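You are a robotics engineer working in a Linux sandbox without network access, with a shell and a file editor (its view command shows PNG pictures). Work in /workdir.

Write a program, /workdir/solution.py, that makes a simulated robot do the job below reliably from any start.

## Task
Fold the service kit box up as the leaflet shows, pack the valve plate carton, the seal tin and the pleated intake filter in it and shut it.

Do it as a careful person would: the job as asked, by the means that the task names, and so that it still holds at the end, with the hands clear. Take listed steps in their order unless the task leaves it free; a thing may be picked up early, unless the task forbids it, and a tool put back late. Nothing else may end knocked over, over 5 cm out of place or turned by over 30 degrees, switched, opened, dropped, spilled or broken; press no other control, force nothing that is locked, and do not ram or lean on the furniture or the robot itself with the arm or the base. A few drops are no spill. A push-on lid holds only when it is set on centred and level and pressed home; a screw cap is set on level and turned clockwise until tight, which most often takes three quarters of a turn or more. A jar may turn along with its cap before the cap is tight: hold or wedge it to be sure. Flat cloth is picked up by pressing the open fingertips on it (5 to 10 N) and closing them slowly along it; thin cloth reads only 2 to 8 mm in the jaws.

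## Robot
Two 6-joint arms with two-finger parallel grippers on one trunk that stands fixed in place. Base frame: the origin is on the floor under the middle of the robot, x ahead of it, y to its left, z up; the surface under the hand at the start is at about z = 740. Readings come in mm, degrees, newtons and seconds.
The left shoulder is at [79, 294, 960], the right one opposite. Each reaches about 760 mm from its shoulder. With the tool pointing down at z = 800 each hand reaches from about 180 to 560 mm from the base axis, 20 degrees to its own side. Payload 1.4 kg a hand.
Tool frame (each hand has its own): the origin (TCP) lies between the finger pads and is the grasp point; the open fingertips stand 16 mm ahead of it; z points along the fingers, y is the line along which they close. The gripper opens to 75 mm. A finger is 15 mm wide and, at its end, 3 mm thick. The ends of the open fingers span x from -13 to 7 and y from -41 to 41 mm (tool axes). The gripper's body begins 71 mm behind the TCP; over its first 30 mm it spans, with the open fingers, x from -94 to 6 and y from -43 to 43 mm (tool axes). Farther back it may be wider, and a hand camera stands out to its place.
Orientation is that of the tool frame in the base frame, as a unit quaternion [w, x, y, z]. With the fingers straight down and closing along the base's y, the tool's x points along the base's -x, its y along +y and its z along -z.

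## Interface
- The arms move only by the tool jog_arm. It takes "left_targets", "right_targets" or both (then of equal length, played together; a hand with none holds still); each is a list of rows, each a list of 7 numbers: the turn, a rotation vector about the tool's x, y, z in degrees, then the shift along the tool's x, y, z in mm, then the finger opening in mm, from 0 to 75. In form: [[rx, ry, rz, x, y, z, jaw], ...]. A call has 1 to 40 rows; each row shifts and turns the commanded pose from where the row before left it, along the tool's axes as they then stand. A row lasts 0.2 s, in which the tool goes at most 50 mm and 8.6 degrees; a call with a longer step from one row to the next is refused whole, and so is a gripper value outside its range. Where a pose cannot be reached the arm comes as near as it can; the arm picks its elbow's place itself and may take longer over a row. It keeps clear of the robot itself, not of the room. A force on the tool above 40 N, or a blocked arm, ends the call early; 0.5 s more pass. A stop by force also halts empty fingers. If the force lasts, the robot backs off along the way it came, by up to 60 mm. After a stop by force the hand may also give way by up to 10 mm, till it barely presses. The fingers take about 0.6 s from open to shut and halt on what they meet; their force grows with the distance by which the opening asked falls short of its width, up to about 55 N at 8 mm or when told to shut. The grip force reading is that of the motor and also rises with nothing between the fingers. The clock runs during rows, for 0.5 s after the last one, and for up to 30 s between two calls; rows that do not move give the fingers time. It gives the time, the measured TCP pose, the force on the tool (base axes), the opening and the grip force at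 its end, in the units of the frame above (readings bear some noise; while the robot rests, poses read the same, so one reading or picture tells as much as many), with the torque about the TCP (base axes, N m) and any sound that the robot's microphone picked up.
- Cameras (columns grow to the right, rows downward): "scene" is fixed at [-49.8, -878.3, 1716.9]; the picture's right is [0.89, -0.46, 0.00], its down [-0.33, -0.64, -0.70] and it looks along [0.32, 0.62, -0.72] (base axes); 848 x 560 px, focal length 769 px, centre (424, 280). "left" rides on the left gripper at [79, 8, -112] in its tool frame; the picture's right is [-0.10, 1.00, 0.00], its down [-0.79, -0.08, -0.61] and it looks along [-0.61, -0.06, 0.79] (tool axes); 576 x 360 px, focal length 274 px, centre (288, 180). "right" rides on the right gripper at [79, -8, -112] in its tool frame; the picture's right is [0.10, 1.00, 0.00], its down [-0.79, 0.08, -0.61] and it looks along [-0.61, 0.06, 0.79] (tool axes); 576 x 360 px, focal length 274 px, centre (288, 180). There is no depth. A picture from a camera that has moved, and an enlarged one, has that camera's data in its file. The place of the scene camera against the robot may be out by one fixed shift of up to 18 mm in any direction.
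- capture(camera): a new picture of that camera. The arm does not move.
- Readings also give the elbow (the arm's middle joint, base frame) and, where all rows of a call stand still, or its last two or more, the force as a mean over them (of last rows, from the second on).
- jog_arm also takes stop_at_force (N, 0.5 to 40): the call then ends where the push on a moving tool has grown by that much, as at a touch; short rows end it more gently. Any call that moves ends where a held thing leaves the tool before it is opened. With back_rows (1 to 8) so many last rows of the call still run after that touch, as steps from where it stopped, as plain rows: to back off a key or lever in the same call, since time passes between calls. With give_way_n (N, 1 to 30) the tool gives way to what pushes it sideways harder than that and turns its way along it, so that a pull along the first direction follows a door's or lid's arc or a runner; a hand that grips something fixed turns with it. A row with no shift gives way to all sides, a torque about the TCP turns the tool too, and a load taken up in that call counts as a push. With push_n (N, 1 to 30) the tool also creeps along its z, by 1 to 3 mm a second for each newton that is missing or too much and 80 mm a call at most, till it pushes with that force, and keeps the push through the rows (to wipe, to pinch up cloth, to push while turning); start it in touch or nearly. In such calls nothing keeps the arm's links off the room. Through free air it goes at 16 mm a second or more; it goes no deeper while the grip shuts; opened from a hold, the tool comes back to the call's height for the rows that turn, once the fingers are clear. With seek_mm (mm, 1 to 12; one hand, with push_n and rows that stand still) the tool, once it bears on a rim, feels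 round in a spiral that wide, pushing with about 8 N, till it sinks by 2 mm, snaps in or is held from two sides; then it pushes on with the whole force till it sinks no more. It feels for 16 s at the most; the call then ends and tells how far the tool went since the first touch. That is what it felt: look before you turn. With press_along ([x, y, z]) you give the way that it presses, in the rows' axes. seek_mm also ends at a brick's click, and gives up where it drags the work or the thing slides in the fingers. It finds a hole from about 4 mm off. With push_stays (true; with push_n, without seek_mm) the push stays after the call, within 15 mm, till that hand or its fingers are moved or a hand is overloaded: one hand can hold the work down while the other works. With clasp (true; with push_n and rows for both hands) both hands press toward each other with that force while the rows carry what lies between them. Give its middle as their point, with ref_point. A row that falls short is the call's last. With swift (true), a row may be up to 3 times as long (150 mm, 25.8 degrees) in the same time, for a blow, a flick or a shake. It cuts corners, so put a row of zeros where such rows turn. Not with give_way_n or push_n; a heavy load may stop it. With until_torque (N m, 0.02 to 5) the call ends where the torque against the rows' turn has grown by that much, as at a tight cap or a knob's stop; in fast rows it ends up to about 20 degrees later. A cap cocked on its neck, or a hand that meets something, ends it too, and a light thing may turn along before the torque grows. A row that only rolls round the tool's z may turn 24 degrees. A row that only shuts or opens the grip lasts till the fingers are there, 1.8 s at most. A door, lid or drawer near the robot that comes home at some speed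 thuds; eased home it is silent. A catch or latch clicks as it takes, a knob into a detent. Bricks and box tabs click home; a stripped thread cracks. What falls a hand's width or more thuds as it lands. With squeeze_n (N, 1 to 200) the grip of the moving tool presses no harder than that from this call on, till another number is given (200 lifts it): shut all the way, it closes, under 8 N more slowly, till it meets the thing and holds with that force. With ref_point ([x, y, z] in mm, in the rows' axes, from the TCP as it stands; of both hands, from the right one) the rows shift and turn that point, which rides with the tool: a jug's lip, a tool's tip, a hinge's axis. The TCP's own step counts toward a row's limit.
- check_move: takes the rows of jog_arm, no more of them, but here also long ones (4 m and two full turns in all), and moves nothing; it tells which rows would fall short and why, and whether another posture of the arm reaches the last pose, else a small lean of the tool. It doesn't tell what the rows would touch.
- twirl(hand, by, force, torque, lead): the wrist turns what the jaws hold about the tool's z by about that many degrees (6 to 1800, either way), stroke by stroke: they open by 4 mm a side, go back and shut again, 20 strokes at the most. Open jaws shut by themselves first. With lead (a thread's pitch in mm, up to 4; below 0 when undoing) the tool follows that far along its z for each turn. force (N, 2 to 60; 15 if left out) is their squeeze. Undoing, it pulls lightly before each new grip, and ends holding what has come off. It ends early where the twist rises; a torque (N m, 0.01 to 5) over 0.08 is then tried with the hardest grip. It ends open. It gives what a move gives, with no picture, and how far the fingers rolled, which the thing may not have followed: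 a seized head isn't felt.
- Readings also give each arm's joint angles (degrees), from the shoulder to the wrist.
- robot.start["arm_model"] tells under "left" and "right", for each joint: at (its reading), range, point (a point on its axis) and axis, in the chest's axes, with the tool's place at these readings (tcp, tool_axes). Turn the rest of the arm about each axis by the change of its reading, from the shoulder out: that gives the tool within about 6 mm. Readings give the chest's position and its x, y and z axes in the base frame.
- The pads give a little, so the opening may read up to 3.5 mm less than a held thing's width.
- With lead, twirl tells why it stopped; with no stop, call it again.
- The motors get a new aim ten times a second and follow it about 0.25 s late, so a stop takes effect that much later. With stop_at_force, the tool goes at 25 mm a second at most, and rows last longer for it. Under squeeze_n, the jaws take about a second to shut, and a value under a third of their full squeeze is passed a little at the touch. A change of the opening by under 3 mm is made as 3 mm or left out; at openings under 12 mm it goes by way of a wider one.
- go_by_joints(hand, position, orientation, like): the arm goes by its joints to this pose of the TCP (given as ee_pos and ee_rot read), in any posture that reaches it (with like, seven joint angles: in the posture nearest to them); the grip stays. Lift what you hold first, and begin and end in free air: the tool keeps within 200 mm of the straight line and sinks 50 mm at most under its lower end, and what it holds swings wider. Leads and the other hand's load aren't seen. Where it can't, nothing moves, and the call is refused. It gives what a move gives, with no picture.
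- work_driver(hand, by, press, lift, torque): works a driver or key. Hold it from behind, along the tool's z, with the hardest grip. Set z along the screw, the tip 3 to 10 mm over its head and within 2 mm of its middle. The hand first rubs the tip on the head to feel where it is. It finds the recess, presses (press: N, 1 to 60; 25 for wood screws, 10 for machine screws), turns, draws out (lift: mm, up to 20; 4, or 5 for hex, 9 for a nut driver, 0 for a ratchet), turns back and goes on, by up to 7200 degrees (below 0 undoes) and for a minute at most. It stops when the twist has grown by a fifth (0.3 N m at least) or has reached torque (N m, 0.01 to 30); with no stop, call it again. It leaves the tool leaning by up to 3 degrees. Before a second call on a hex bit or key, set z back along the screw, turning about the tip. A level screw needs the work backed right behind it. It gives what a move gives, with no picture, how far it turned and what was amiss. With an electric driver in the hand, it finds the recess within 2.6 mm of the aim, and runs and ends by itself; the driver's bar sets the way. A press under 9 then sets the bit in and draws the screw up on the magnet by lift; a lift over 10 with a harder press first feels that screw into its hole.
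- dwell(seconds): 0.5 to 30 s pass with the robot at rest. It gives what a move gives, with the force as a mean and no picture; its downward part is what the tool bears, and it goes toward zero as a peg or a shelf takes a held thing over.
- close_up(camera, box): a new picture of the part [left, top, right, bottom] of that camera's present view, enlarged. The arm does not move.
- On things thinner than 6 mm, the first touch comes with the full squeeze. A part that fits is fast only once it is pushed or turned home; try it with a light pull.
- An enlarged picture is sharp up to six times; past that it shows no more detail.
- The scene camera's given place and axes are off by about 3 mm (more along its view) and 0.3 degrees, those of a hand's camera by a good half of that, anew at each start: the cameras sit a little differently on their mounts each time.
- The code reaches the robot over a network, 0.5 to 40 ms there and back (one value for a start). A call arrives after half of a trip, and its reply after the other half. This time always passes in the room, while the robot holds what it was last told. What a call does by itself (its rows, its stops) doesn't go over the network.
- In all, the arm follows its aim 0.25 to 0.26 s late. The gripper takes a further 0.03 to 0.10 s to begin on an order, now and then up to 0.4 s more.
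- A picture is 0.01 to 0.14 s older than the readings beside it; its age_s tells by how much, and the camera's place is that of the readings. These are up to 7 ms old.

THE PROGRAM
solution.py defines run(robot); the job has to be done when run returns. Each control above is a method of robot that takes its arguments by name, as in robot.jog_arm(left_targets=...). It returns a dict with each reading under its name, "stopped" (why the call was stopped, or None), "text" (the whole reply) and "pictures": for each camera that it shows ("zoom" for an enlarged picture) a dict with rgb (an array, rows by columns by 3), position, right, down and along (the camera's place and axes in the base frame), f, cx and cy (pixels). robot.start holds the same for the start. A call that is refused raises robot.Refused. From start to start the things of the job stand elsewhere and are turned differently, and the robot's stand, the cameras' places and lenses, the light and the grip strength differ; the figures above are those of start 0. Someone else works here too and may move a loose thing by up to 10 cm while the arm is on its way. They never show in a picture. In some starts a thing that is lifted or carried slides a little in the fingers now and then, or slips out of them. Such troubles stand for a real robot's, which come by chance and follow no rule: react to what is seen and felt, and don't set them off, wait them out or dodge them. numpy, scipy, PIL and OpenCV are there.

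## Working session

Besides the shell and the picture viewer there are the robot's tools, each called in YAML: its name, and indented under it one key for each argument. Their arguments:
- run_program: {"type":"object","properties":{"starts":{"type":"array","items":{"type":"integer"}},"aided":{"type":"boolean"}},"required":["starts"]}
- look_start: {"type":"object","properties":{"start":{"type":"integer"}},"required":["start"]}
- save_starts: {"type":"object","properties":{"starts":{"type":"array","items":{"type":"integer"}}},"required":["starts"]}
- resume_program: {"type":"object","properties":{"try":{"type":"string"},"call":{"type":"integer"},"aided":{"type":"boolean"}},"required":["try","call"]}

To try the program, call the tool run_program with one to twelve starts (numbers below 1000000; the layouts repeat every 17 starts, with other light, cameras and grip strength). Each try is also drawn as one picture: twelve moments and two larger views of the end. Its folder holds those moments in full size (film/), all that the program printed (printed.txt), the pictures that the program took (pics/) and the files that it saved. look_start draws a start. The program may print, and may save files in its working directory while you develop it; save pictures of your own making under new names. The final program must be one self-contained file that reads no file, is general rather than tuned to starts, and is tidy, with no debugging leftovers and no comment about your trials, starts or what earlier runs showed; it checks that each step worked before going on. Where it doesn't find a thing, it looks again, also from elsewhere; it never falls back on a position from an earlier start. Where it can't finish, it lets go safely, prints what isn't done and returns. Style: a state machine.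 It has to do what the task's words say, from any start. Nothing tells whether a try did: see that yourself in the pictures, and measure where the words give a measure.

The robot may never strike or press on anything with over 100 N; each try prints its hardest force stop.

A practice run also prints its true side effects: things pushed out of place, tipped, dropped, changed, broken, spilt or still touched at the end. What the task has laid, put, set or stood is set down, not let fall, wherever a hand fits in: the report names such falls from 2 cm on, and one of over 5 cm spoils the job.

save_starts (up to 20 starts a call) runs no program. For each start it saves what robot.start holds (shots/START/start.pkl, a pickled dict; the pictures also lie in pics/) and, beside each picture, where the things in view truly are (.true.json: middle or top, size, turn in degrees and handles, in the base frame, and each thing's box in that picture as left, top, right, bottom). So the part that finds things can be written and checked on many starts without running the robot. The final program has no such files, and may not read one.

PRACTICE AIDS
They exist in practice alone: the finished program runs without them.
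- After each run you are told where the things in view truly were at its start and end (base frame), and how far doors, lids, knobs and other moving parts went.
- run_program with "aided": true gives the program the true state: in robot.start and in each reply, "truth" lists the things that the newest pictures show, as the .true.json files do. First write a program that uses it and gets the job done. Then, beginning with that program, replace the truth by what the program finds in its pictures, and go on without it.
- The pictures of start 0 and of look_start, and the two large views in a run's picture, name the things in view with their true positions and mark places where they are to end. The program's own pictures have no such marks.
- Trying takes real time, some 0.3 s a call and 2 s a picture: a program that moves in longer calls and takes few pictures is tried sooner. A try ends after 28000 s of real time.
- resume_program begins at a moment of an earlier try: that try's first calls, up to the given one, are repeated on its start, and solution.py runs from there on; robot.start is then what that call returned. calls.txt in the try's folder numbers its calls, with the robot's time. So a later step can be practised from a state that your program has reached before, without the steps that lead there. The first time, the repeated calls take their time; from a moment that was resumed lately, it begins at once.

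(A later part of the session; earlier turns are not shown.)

View /workdir/v/scenes0.png

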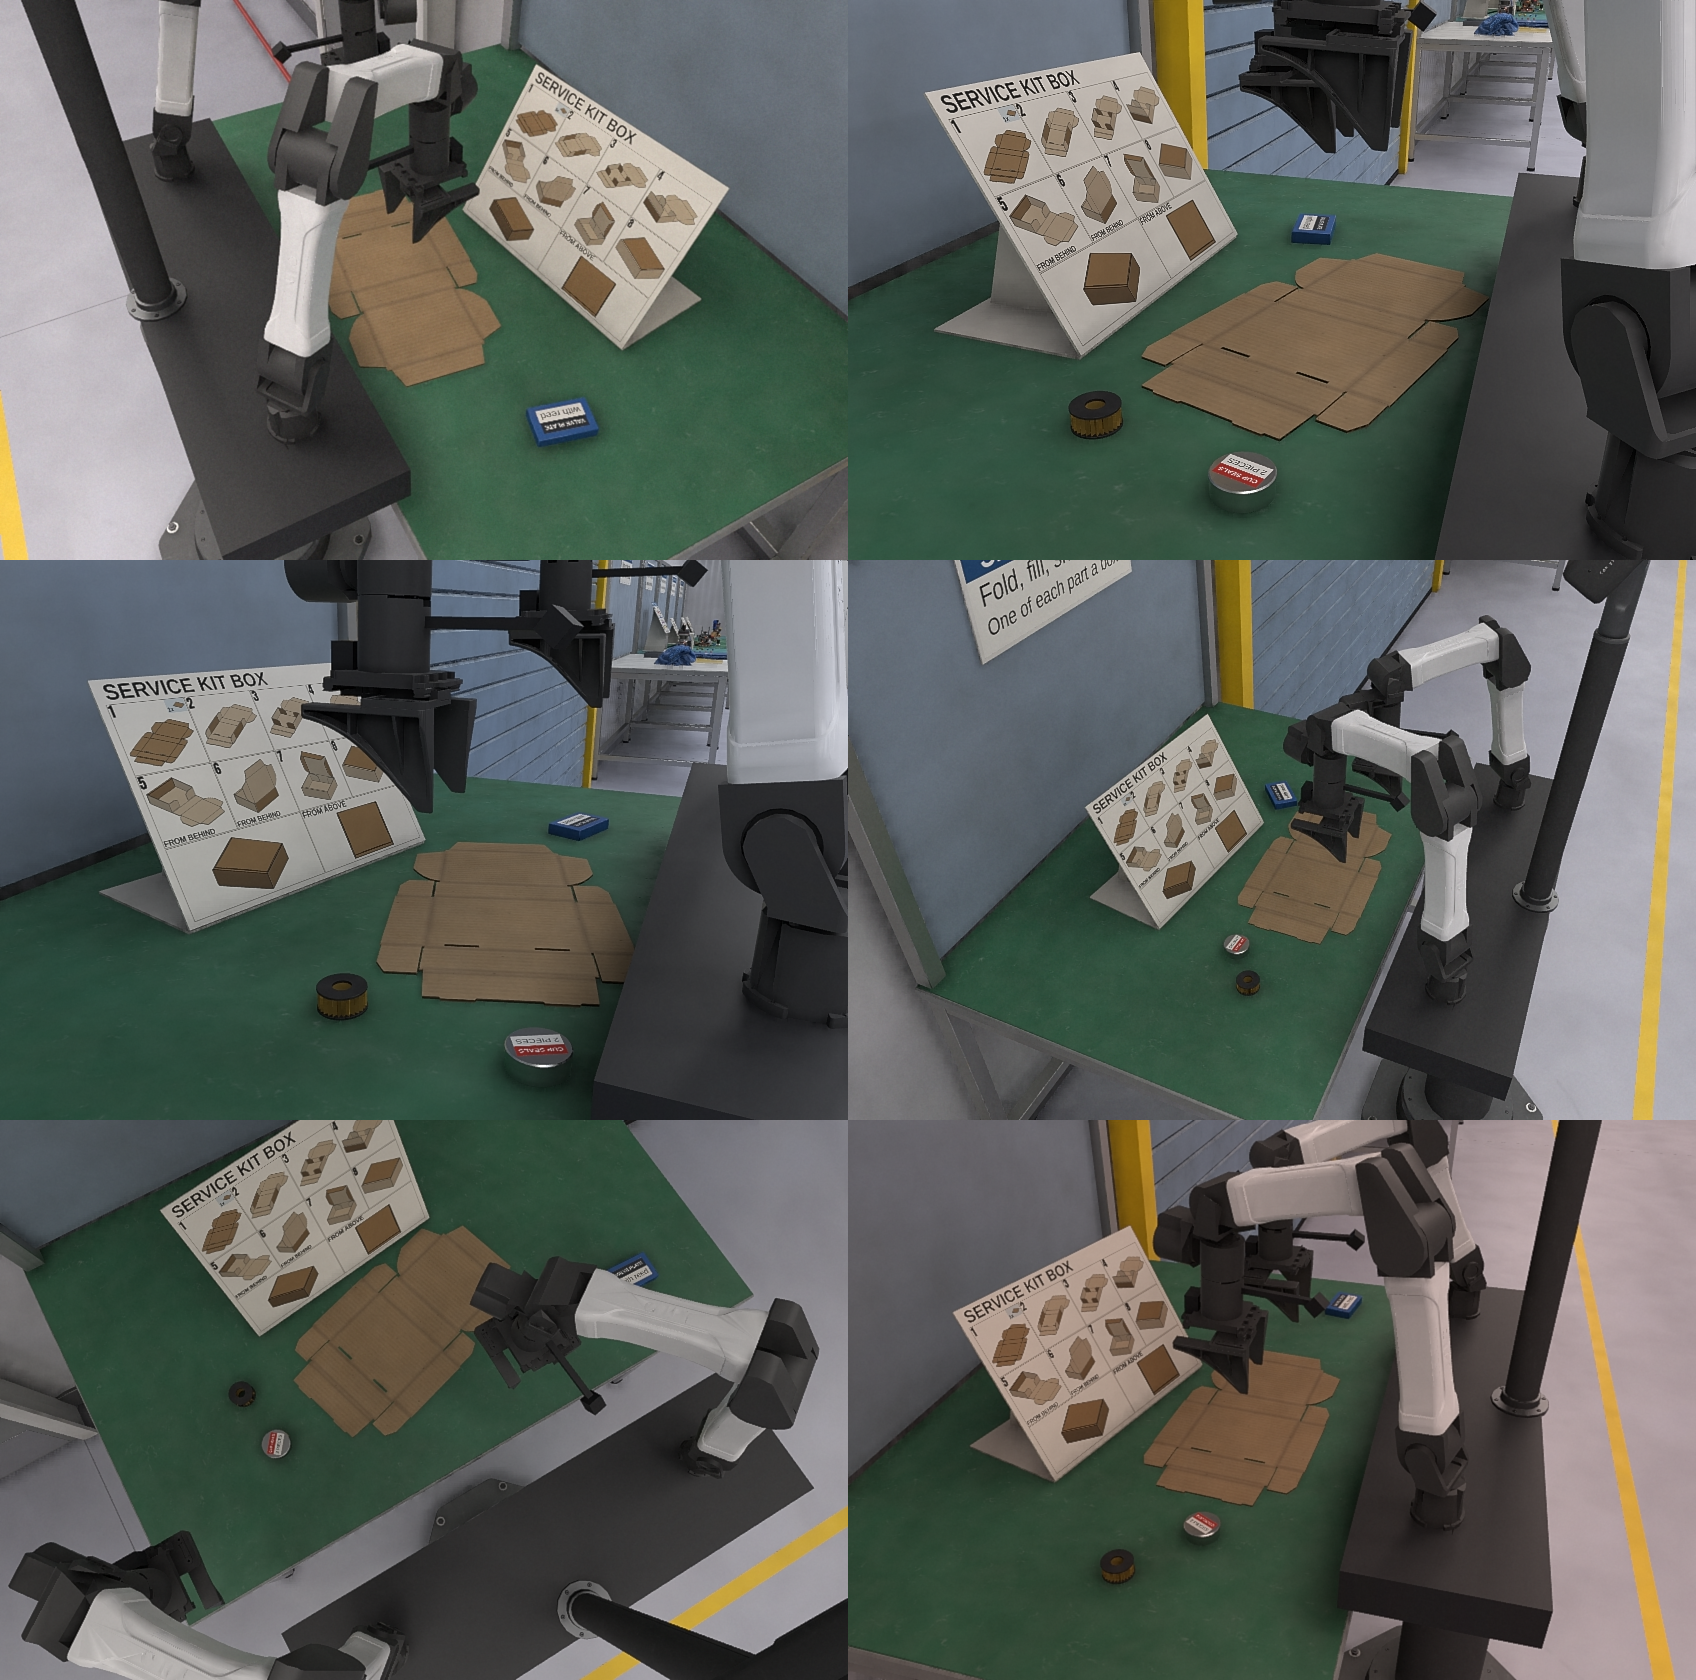

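View /workdir/v/scenes1.png

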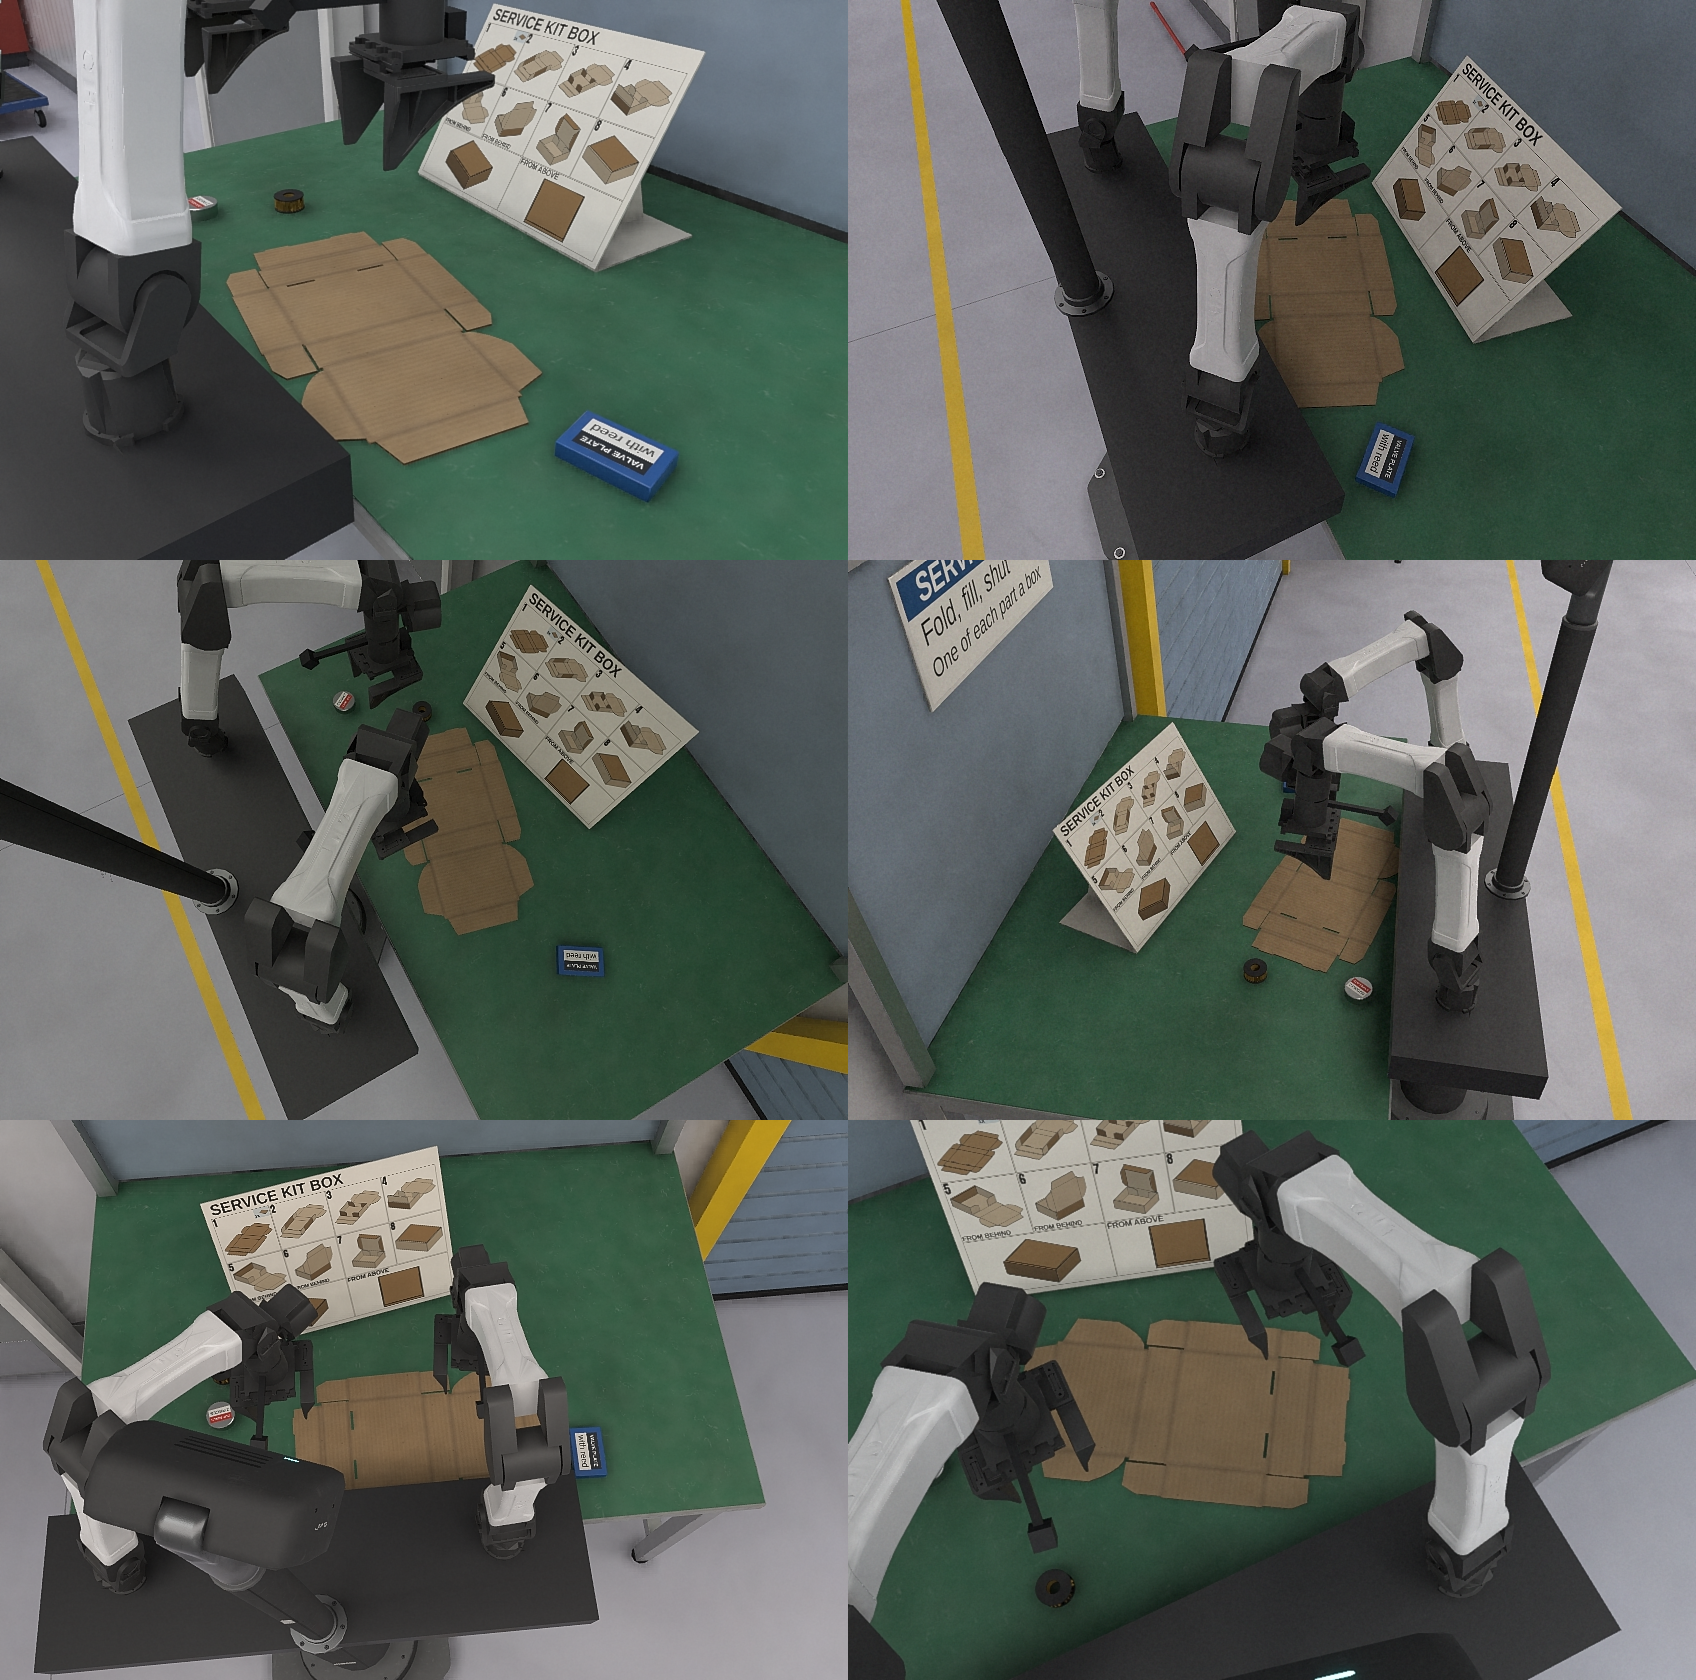

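View /workdir/v/scenes2.png

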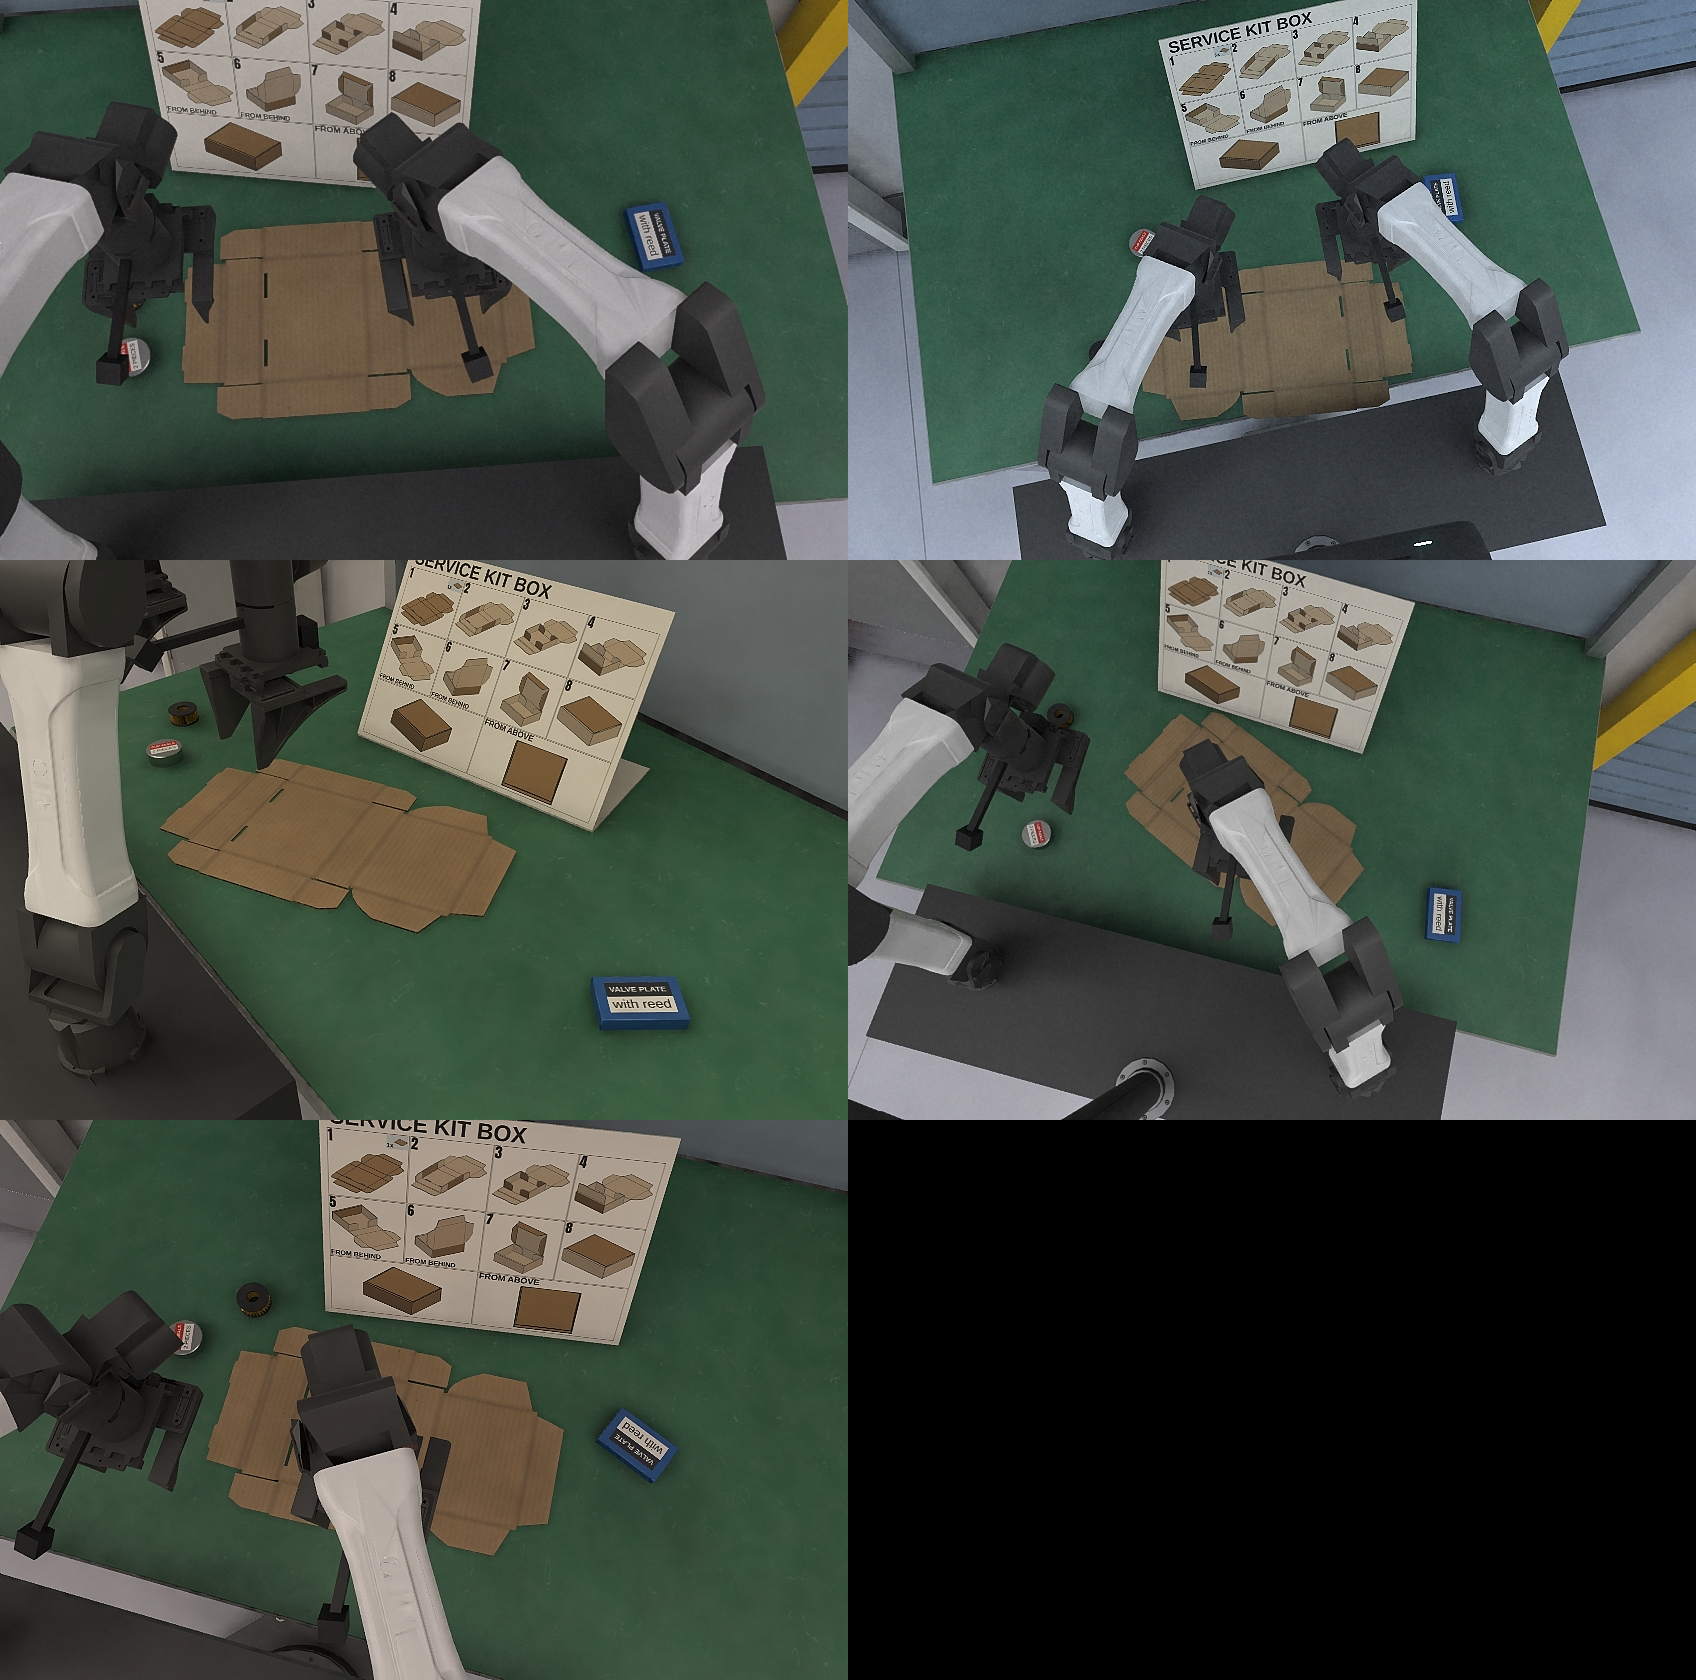

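```bash
cd /workdir; python3 -c "
import json,pickle
for s in range(17):
    T={}
    for c in ['scene','left','right']:
        for t in json.load(open(f'shots/{s}/pics/000_{c}.true.json'))['things']: T[t['name']]=t
    st=pickle.load(open(f'shots/{s}/start.pkl','rb'))
    print(s,[ (n[:9],T[n]['centre'],T[n]['yaw']) for n in ['service kit box','valve plate carton','seal tin','pleated intake filter'] if n in T])
    print('    ',[T[n]['size'] for n in ['service kit box','valve plate carton','seal tin','pleated intake filter'] if n in T], [n for n in T if not n.startswith('service') and n not in ['valve plate carton','seal tin','pleated intake filter']], st['left_ee_pos'],st['right_ee_pos'],st['pictures']['scene']['position'],st['pictures']['scene']['f'],st['pictures']['left']['f'], st['chest position'])
"
```

```text
0 [('service k', [354.0, 42.0, 741.0], 173.0), ('valve pla', [424.0, -407.0, 749.0], 165.0), ('pleated i', [465.0, 257.0, 751.0], -92.0)]
     [[173.0, 143.0, 3.0], [92.0, 58.0, 18.0], [46.0, 46.0, 22.0]] [] [345.2, 191.6, 969.8] [318.6, -98.1, 950.3] [ -49.8 -878.3 1716.9] 769.3 274.3 [-0.0, -0.0, 960.1]
1 [('service k', [353.0, -59.0, 741.0], 165.0), ('valve pla', [449.0, -418.0, 749.0], 100.0), ('seal tin', [325.0, 203.0, 750.0], -12.0), ('pleated i', [482.0, 158.0, 751.0], -19.0)]
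     [[173.0, 143.0, 3.0], [92.0, 58.0, 18.0], [53.0, 53.0, 20.0], [46.0, 46.0, 22.0]] [] [264.7, 60.1, 1007.5] [353.0, -173.5, 950.3] [ 139.8  660.  1125. ] 769.3 274.3 [0.2, -0.1, 960.0]
2 [('service k', [328.0, 17.0, 741.0], -162.0), ('valve pla', [322.0, -381.0, 749.0], 70.0), ('seal tin', [227.0, 267.0, 750.0], 28.0), ('pleated i', [412.0, 248.0, 751.0], 58.0)]
     [[173.0, 143.0, 3.0], [92.0, 58.0, 18.0], [53.0, 53.0, 20.0], [46.0, 46.0, 22.0]] [] [327.7, 221.5, 949.7] [255.8, -86.6, 999.0] [ 120.1  746.9 1091.5] 720.0 274.3 [0.2, -0.2, 960.1]
3 [('service k', [418.0, 14.0, 741.0], -178.0), ('valve pla', [608.0, -255.0, 749.0], -49.0), ('seal tin', [483.0, 266.0, 750.0], 86.0), ('pleated i', [422.0, 343.0, 751.0], 15.0)]
     [[173.0, 143.0, 3.0], [92.0, 58.0, 18.0], [53.0, 53.0, 20.0], [46.0, 46.0, 22.0]] [] [293.4, 158.3, 1006.3] [257.7, -78.7, 989.5] [ -20.6 1219.1 1914.6] 769.3 274.3 [0.1, -0.1, 960.1]
4 [('service k', [529.0, 46.0, 741.0], -164.0), ('valve pla', [410.0, -447.0, 749.0], -93.0), ('seal tin', [461.0, 317.0, 750.0], -37.0), ('pleated i', [580.0, 330.0, 751.0], 173.0)]
     [[173.0, 143.0, 3.0], [92.0, 58.0, 18.0], [53.0, 53.0, 20.0], [46.0, 46.0, 22.0]] [] [245.0, 485.0, 1013.5] [310.8, -118.9, 950.6] [ 178.4  157.9 1854.3] 588.8 274.3 [-0.1, 0.1, 960.0]
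5 [('service k', [403.0, 43.0, 741.0], 177.0), ('valve pla', [317.0, -491.0, 749.0], -99.0), ('seal tin', [386.0, 296.0, 750.0], 155.0), ('pleated i', [474.0, 399.0, 751.0], 150.0)]
     [[173.0, 143.0, 3.0], [92.0, 58.0, 18.0], [53.0, 53.0, 20.0], [46.0, 46.0, 22.0]] [] [339.4, 198.7, 969.4] [325.5, -71.5, 949.6] [  83.3 1087.2 1536. ] 769.3 274.3 [-0.1, 0.1, 960.2]
6 [('service k', [384.0, -87.0, 741.0], 168.0), ('valve pla', [414.0, -471.0, 749.0], 103.0), ('seal tin', [338.0, 272.0, 750.0], 96.0), ('pleated i', [457.0, 211.0, 751.0], 125.0)]
     [[173.0, 143.0, 3.0], [92.0, 58.0, 18.0], [53.0, 53.0, 20.0], [46.0, 46.0, 22.0]] [] [310.5, 120.7, 988.9] [326.7, -220.1, 992.0] [ -41.3 -791.4 1230.3] 769.3 274.3 [-0.0, -0.0, 959.9]
7 [('service k', [354.0, -6.0, 741.0], 158.0), ('valve pla', [268.0, -383.0, 749.0], -140.0), ('seal tin', [272.0, 253.0, 750.0], 45.0), ('pleated i', [493.0, 283.0, 751.0], -54.0)]
     [[173.0, 143.0, 3.0], [92.0, 58.0, 18.0], [53.0, 53.0, 20.0], [46.0, 46.0, 22.0]] [] [303.6, 136.2, 993.1] [261.6, -75.7, 992.9] [ -13.4 -622.5 1552.9] 580.7 274.3 [-0.0, -0.1, 959.9]
8 [('service k', [467.0, -16.0, 741.0], 166.0), ('valve pla', [529.0, -448.0, 749.0], 149.0), ('seal tin', [359.0, 323.0, 750.0], -147.0), ('pleated i', [512.0, 214.0, 751.0], -92.0)]
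     [[173.0, 143.0, 3.0], [92.0, 58.0, 18.0], [53.0, 53.0, 20.0], [46.0, 46.0, 22.0]] [] [382.0, 201.9, 951.4] [258.7, -76.5, 995.5] [ 239.8 -321.4 1757.7] 468.4 274.3 [-0.0, 0.0, 960.0]
9 [('service k', [318.0, -4.0, 741.0], 164.0), ('valve pla', [433.0, -431.0, 749.0], -84.0), ('seal tin', [223.0, 225.0, 750.0], 145.0), ('pleated i', [423.0, 209.0, 751.0], -81.0)]
     [[173.0, 143.0, 3.0], [92.0, 58.0, 18.0], [53.0, 53.0, 20.0], [46.0, 46.0, 22.0]] [] [300.0, 145.8, 1001.8] [312.7, -111.8, 951.3] [ 237.9 1159.7 1914.4] 769.3 274.3 [0.0, -0.2, 960.0]
10 [('service k', [280.0, -128.0, 741.0], -179.0), ('valve pla', [223.0, -487.0, 749.0], 178.0), ('seal tin', [355.0, 180.0, 750.0], 101.0), ('pleated i', [445.0, 178.0, 751.0], -106.0)]
     [[173.0, 143.0, 3.0], [92.0, 58.0, 18.0], [53.0, 53.0, 20.0], [46.0, 46.0, 22.0]] [] [270.5, 38.6, 951.5] [286.7, -270.8, 949.5] [-181.3 -160.5 2097.4] 769.3 274.3 [0.1, -0.1, 960.0]
11 [('service k', [397.0, -147.0, 741.0], -31.0), ('valve pla', [313.0, -492.0, 749.0], -112.0), ('seal tin', [488.0, 253.0, 750.0], -161.0), ('pleated i', [261.0, 148.0, 751.0], -36.0)]
     [[173.0, 143.0, 3.0], [92.0, 58.0, 18.0], [53.0, 53.0, 20.0], [46.0, 46.0, 22.0]] [] [325.4, 82.8, 951.3] [365.0, -237.4, 950.9] [  13.9  -43.3 1767.7] 769.3 274.3 [0.2, -0.1, 960.0]
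12 [('service k', [389.0, 83.0, 741.0], 180.0), ('valve pla', [466.0, -392.0, 749.0], -173.0), ('seal tin', [345.0, 322.0, 750.0], 12.0), ('pleated i', [435.0, 335.0, 751.0], 116.0)]
     [[173.0, 143.0, 3.0], [92.0, 58.0, 18.0], [53.0, 53.0, 20.0], [46.0, 46.0, 22.0]] [] [335.1, 210.6, 950.0] [320.5, -88.6, 950.1] [  77.3  -42.9 1748.5] 769.3 274.3 [0.0, -0.0, 960.1]
13 [('service k', [315.0, -67.0, 741.0], -6.0), ('valve pla', [510.0, -363.0, 749.0], -6.0), ('seal tin', [539.0, 183.0, 750.0], -40.0), ('pleated i', [357.0, 286.0, 751.0], 142.0)]
     [[173.0, 143.0, 3.0], [92.0, 58.0, 18.0], [53.0, 53.0, 20.0], [46.0, 46.0, 22.0]] [] [318.2, 93.5, 952.2] [360.6, -158.7, 950.8] [  82.    45.5 2074.6] 769.3 274.3 [-0.0, -0.1, 960.1]
14 [('service k', [420.0, -27.0, 741.0], -153.0), ('valve pla', [523.0, -523.0, 749.0], -40.0), ('seal tin', [357.0, 250.0, 750.0], -17.0), ('pleated i', [434.0, 339.0, 751.0], 108.0)]
     [[173.0, 143.0, 3.0], [92.0, 58.0, 18.0], [53.0, 53.0, 20.0], [46.0, 46.0, 22.0]] [] [254.2, 93.4, 999.2] [308.6, -125.1, 974.6] [   6.7 -776.1 1412.5] 769.3 274.3 [0.2, 0.2, 960.0]
15 [('service k', [455.0, 34.0, 741.0], 154.0), ('valve pla', [340.0, -411.0, 749.0], -173.0), ('seal tin', [300.0, 337.0, 750.0], -147.0), ('pleated i', [535.0, 376.0, 751.0], -46.0)]
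     [[173.0, 143.0, 3.0], [92.0, 58.0, 18.0], [53.0, 53.0, 20.0], [46.0, 46.0, 22.0]] [] [312.4, 241.4, 986.6] [266.2, -53.0, 951.4] [ 129.3 -137.4 1811.6] 591.6 274.3 [0.0, -0.2, 959.9]
16 [('service k', [459.0, -34.0, 741.0], -178.0), ('valve pla', [540.0, -422.0, 749.0], 66.0), ('seal tin', [525.0, 221.0, 750.0], 13.0), ('pleated i', [608.0, 147.0, 751.0], 64.0)]
     [[173.0, 143.0, 3.0], [92.0, 58.0, 18.0], [53.0, 53.0, 20.0], [46.0, 46.0, 22.0]] [] [306.1, 131.7, 949.9] [308.0, -130.0, 992.8] [ 220.5 -215.  1727.2] 739.3 274.3 [-0.2, 0.0, 960.0]
```

```bash
cd /workdir; cat > solution.py <<'EOF'
import numpy as np
def run(robot):
    print([a for a in dir(robot) if not a.startswith('_')])
    for t in robot.start.get('truth',[]): print(t)
    for box in ([325,130,500,245],[490,130,665,245],[325,195,500,310],[490,195,665,310],[325,240,630,350]):
        box=[box[0],box[1]-120,box[2],box[3]-120] if False else box
    for box in ([325,10,415,80],[405,10,495,80],[485,10,575,85],[575,20,675,95],[325,75,415,140],[405,75,495,145],[485,80,575,160],[555,90,655,165],[325,130,640,230],[200,200,580,450]):
        r=robot.close_up(camera='scene',box=box)
    print(r.keys(), r['text'])
EOF
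```

```text
(no output)
```

run_program:
  starts: [16]
  aided: true

```text
start 16: the program ran to its end; ended at 0 s after 10 calls; force stops 0; side effects: none; picture: runs/002_start16/film.png
truly, at the start (base frame, mm): service kit box middle [459.0, -34.0, 741.0], turned -178.0 degrees; valve plate carton middle [540.0, -422.0, 749.0], turned 66.0 degrees; service kit box inside top [459.0, -36.0, 743.0], turned -178.0 degrees; seal tin middle [525.0, 221.0, 750.0], turned 13.0 degrees; pleated intake filter middle [608.0, 147.0, 751.0], turned 64.0 degrees; service kit box right front ear middle [344.0, 58.0, 741.0], turned to -0.0 degrees (shut 90.0, open 0.0); service kit box inner wall middle [452.0, 116.0, 741.0], turned to 0.0 degrees (shut 90.0, open 0.0); service kit box right back ear middle [353.0, -134.0, 741.0], turned to 0.0 degrees (shut 90.0, open 0.0); service kit box wall top middle [454.0, 89.0, 741.0], turned to -0.0 degrees (shut 90.0, open 0.0); service kit box front wall middle [455.0, 62.0, 741.0], turned to -0.0 degrees (shut 90.0, open 0.0); service kit box right side middle [348.0, -39.0, 741.0], turned to 0.0 degrees (shut 90.0, open 0.0); service kit box right lid wing middle [367.0, -227.0, 741.0], turned to 0.0 degrees (shut 90.0, open 0.0); service kit box back wall middle [463.0, -130.0, 741.0], turned to -0.0 degrees (shut 90.0, open 0.0); service kit box lid middle [467.0, -220.0, 741.0], turned to -0.0 degrees (shut 90.0, open 0.0); service kit box left front ear middle [565.0, 68.0, 741.0], turned to -0.0 degrees (shut 90.0, open 0.0); service kit box lid flap middle [471.0, -306.0, 741.0], turned to 0.0 degrees (shut 90.0, open 0.0)
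truly, at the end (base frame, mm): service kit box middle [459.0, -34.0, 741.0], turned -178.0 degrees; valve plate carton middle [540.0, -422.0, 749.0], turned 66.0 degrees; service kit box inside top [459.0, -36.0, 743.0], turned -178.0 degrees; seal tin middle [525.0, 221.0, 750.0], turned 13.0 degrees; pleated intake filter middle [608.0, 147.0, 751.0], turned 64.0 degrees; service kit box right front ear middle [344.0, 58.0, 741.0], turned to -0.0 degrees (shut 90.0, open 0.0); service kit box inner wall middle [452.0, 116.0, 741.0], turned to 0.0 degrees (shut 90.0, open 0.0); service kit box right back ear middle [353.0, -134.0, 741.0], turned to 0.0 degrees (shut 90.0, open 0.0); service kit box wall top middle [454.0, 89.0, 741.0], turned to -0.0 degrees (shut 90.0, open 0.0); service kit box front wall middle [455.0, 62.0, 741.0], turned to -0.0 degrees (shut 90.0, open 0.0); service kit box right side middle [348.0, -39.0, 741.0], turned to 0.0 degrees (shut 90.0, open 0.0); service kit box right lid wing middle [367.0, -227.0, 741.0], turned to 0.0 degrees (shut 90.0, open 0.0); service kit box back wall middle [463.0, -130.0, 741.0], turned to -0.0 degrees (shut 90.0, open 0.0); service kit box lid middle [467.0, -220.0, 741.0], turned to -0.0 degrees (shut 90.0, open 0.0); service kit box left front ear middle [565.0, 68.0, 741.0], turned to -0.0 degrees (shut 90.0, open 0.0); service kit box lid flap middle [471.0, -306.0, 741.0], turned to 0.0 degrees (shut 90.0, open 0.0)
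truly, parts that move: service kit box right front ear turns from 90 (shut) to 0 (open) degrees: -0 at the start, -0 to -0 on the way, -0 at the end; service kit box inner wall turns from 90 (shut) to 0 (open) degrees: 0 at the start, 0 to 0 on the way, 0 at the end; service kit box right back ear turns from 90 (shut) to 0 (open) degrees: 0 at the start, 0 to 0 on the way, 0 at the end; service kit box wall top turns from 90 (shut) to 0 (open) degrees: -0 at the start, -0 to -0 on the way, -0 at the end; service kit box front wall turns from 90 (shut) to 0 (open) degrees: -0 at the start, -0 to -0 on the way, -0 at the end; service kit box right side turns from 90 (shut) to 0 (open) degrees: 0 at the start, 0 to 0 on the way, 0 at the end; service kit box right lid wing turns from 90 (shut) to 0 (open) degrees: 0 at the start, 0 to 0 on the way, 0 at the end; service kit box back wall turns from 90 (shut) to 0 (open) degrees: -0 at the start, -0 to -0 on the way, -0 at the end
 46.0, 22.0], 'yaw': 64.0, 'tilt': 0, 'foot_top_z': [740.0, 762.0]}
{'name': 'service kit box right front ear', 'centre': [344.0, 58.0, 741.0], 'handles': [[348.0, 81.0, 741.0]], 'moves': 'turns', 'axis': [1.0, 0.04, 0.0], 'pivot': [345.0, 29.0, 741.0], 'now': -0.0, 'shut_open': [90.0, 0.0]}
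{'name': 'service kit box inner wall', 'centre': [452.0, 116.0, 741.0], 'handles': [[452.0, 131.0, 741.0]], 'moves': 'turns', 'axis': [1.0, 0.04, 0.0], 'pivot': [453.0, 92.0, 741.0], 'now': 0.0, 'shut_open': [90.0, 0.0]}
{'name': 'service kit box right back ear', 'centre': [353.0, -134.0, 741.0], 'handles': [[358.0, -154.0, 741.0]], 'moves': 'turns', 'axis': [-1.0, -0.04, 0.0], 'pivot': [351.0, -107.0, 741.0], 'now': 0.0, 'shut_open': [90.0, 0.0]}
{'name': 'service kit box wall top', 'centre': [454.0, 89.0, 741.0], 'moves': 'turns', 'axis': [1.0, 0.04, 0.0], 'pivot': [454.0, 85.0, 741.0], 'now': -0.0, 'shut_open': [90.0, 0.0]}
{'name': 'service kit box front wall', 'centre': [455.0, 62.0, 741.0], 'moves': 'turns', 'axis': [1.0, 0.04, 0.0], 'pivot': [456.0, 37.0, 741.0], 'now': -0.0, 'shut_open': [90.0, 0.0]}
{'name': 'service kit box right side', 'centre': [348.0, -39.0, 741.0], 'moves': 'turns', 'axis': [-0.04, 1.0, 0.0], 'pivot': [372.0, -38.0, 741.0], 'now': 0.0, 'shut_open': [90.0, 0.0]}
{'name': 'service kit box right lid wing', 'centre': [367.0, -227.0, 741.0], 'handles': [[354.0, -239.0, 741.0]], 'moves': 'turns', 'axis': [-0.04, 1.0, 0.0], 'pivot': [385.0, -224.0, 741.0], 'now': 0.0, 'shut_open': [90.0, 0.0]}
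{'name': 'service kit box back wall', 'centre': [463.0, -130.0, 741.0], 'moves': 'turns', 'axis': [-1.0, -0.04, 0.0], 'pivot': [462.0, -106.0, 741.0], 'now': -0.0, 'shut_open': [90.0, 0.0]}
{'name': 'service kit box lid', 'centre': [467.0, -220.0, 741.0], 'moves': 'turns', 'axis': [-1.0, -0.04, 0.0], 'pivot': [464.0, -154.0, 741.0], 'now': -0.0, 'shut_open': [90.0, 0.0]}
{'name': 'service kit box left front ear', 'centre': [565.0, 68.0, 741.0], 'handles': [[554.0, 90.0, 741.0]], 'moves': 'turns', 'axis': [1.0, 0.04, 0.0], 'pivot': [567.0, 39.0, 741.0], 'now': -0.0, 'shut_open': [90.0, 0.0]}
{'name': 'service kit box lid flap', 'centre': [471.0, -306.0, 741.0], 'handles': [[471.0, -318.0, 741.0]], 'moves': 'turns', 'axis': [-1.0, -0.04, 0.0], 'pivot': [470.0, -286.0, 741.0], 'now': 0.0, 'shut_open': [90.0, 0.0]}
dict_keys(['stopped', 'text', '2.23 times; it has an f, cx and cy of its own', 'truth', 'pictures']) 2.23 times; it has an f, cx and cy of its own
```

```bash
cd /workdir; ls -R runs/002_start16 | head -60; cat runs/002_start16/calls.txt; head -c 1500 runs/002_start16/printed.txt; python3 -c "
from PIL import Image
import glob
fs=sorted(glob.glob('runs/002_start16/pics/*zoom*.png'))
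print([Image.open(f).size for f in fs])
M=Image.new('RGB',(640*3,520*3))
for i,f in enumerate(fs[:9]):
    im=Image.open(f); im.thumbnail((640,520)); M.paste(im,((i%3)*640,(i//3)*520))
M.save('v/leaf.png')
"
```

```text
runs/002_start16:
calls.txt
film
film.png
pics
printed.txt
solution.py

runs/002_start16/film:
00_0s.png
01_0s.png
02_0s.png
03_0s.png
04_0s.png
05_0s.png
06_0s.png
07_0s.png
08_0s.png
09_0s.png
10_0s.png
11_0s.png

runs/002_start16/pics:
000_left.json
000_left.png
000_right.json
000_right.png
000_scene.json
000_scene.png
001_zoom.json
001_zoom.png
002_zoom.json
002_zoom.png
003_zoom.json
003_zoom.png
004_zoom.json
004_zoom.png
005_zoom.json
005_zoom.png
006_zoom.json
006_zoom.png
007_zoom.json
007_zoom.png
008_zoom.json
008_zoom.png
009_zoom.json
009_zoom.png
010_zoom.json
010_zoom.png
1 0.0 s close_up
2 0.1 s close_up
3 0.1 s close_up
4 0.1 s close_up
5 0.2 s close_up
6 0.2 s close_up
7 0.2 s close_up
8 0.2 s close_up
9 0.3 s close_up
10 0.3 s close_up
['Refused', 'start']
{'name': 'service kit box', 'centre': [459.0, -34.0, 741.0], 'size': [173.0, 143.0, 3.0], 'yaw': -178.0, 'tilt': 0, 'foot_top_z': [740.0, 743.0]}
{'name': 'valve plate carton', 'centre': [540.0, -422.0, 749.0], 'size': [92.0, 58.0, 18.0], 'yaw': 66.0, 'tilt': 0, 'foot_top_z': [740.0, 758.0]}
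{'name': 'service kit box inside', 'top': [459.0, -36.0, 743.0], 'size': [146.0, 106.0], 'yaw': -178.0}
{'name': 'seal tin', 'centre': [525.0, 221.0, 750.0], 'size': [53.0, 53.0, 20.0], 'yaw': 13.0, 'tilt': 0, 'foot_top_z': [740.0, 760.0]}
{'name': 'pleated intake filter', 'centre': [608.0, 147.0, 751.0], 'size': [46.0, 46.0, 22.0], 'yaw': 64.0, 'tilt': 0, 'foot_top_z': [740.0, 762.0]}
{'name': 'service kit box right front ear', 'centre': [344.0, 58.0, 741.0], 'handles': [[348.0, 81.0, 741.0]], 'moves': 'turns', 'axis': [1.0, 0.04, 0.0], 'pivot': [345.0, 29.0, 741.0], 'now': -0.0, 'shut_open': [90.0, 0.0]}
{'name': 'service kit box inner wall', 'centre': [452.0, 116.0, 741.0], 'handles': [[452.0, 131.0, 741.0]], 'moves': 'turns', 'axis': [1.0, 0.04, 0.0], 'pivot': [453.0, 92.0, 741.0], 'now': 0.0, 'shut_open': [90.0, 0.0]}
{'name': 'service kit box right back ear', 'centre': [353.0, -134.0, 741.0], 'handles': [[358.0, -154.0, 741.0]], 'moves': 'turns', 'axis': [-1.0, -0.04, 0.0], 'pivot': [351.0, -107.0, 741.0], 'now': 0.0, 'shut_open': [90.0, 0.0]}
{'name': 'service kit box wall top', 'centre': [454.0, 89.0, 741.0], 'moves': 'turns', 'axis': [1.0, 0.04, 0.0], 'pivot'[(848, 560), (848, 560), (848, 560), (848, 560), (848, 560), (848, 560), (848, 560), (848, 560), (848, 560), (848, 560)]
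```

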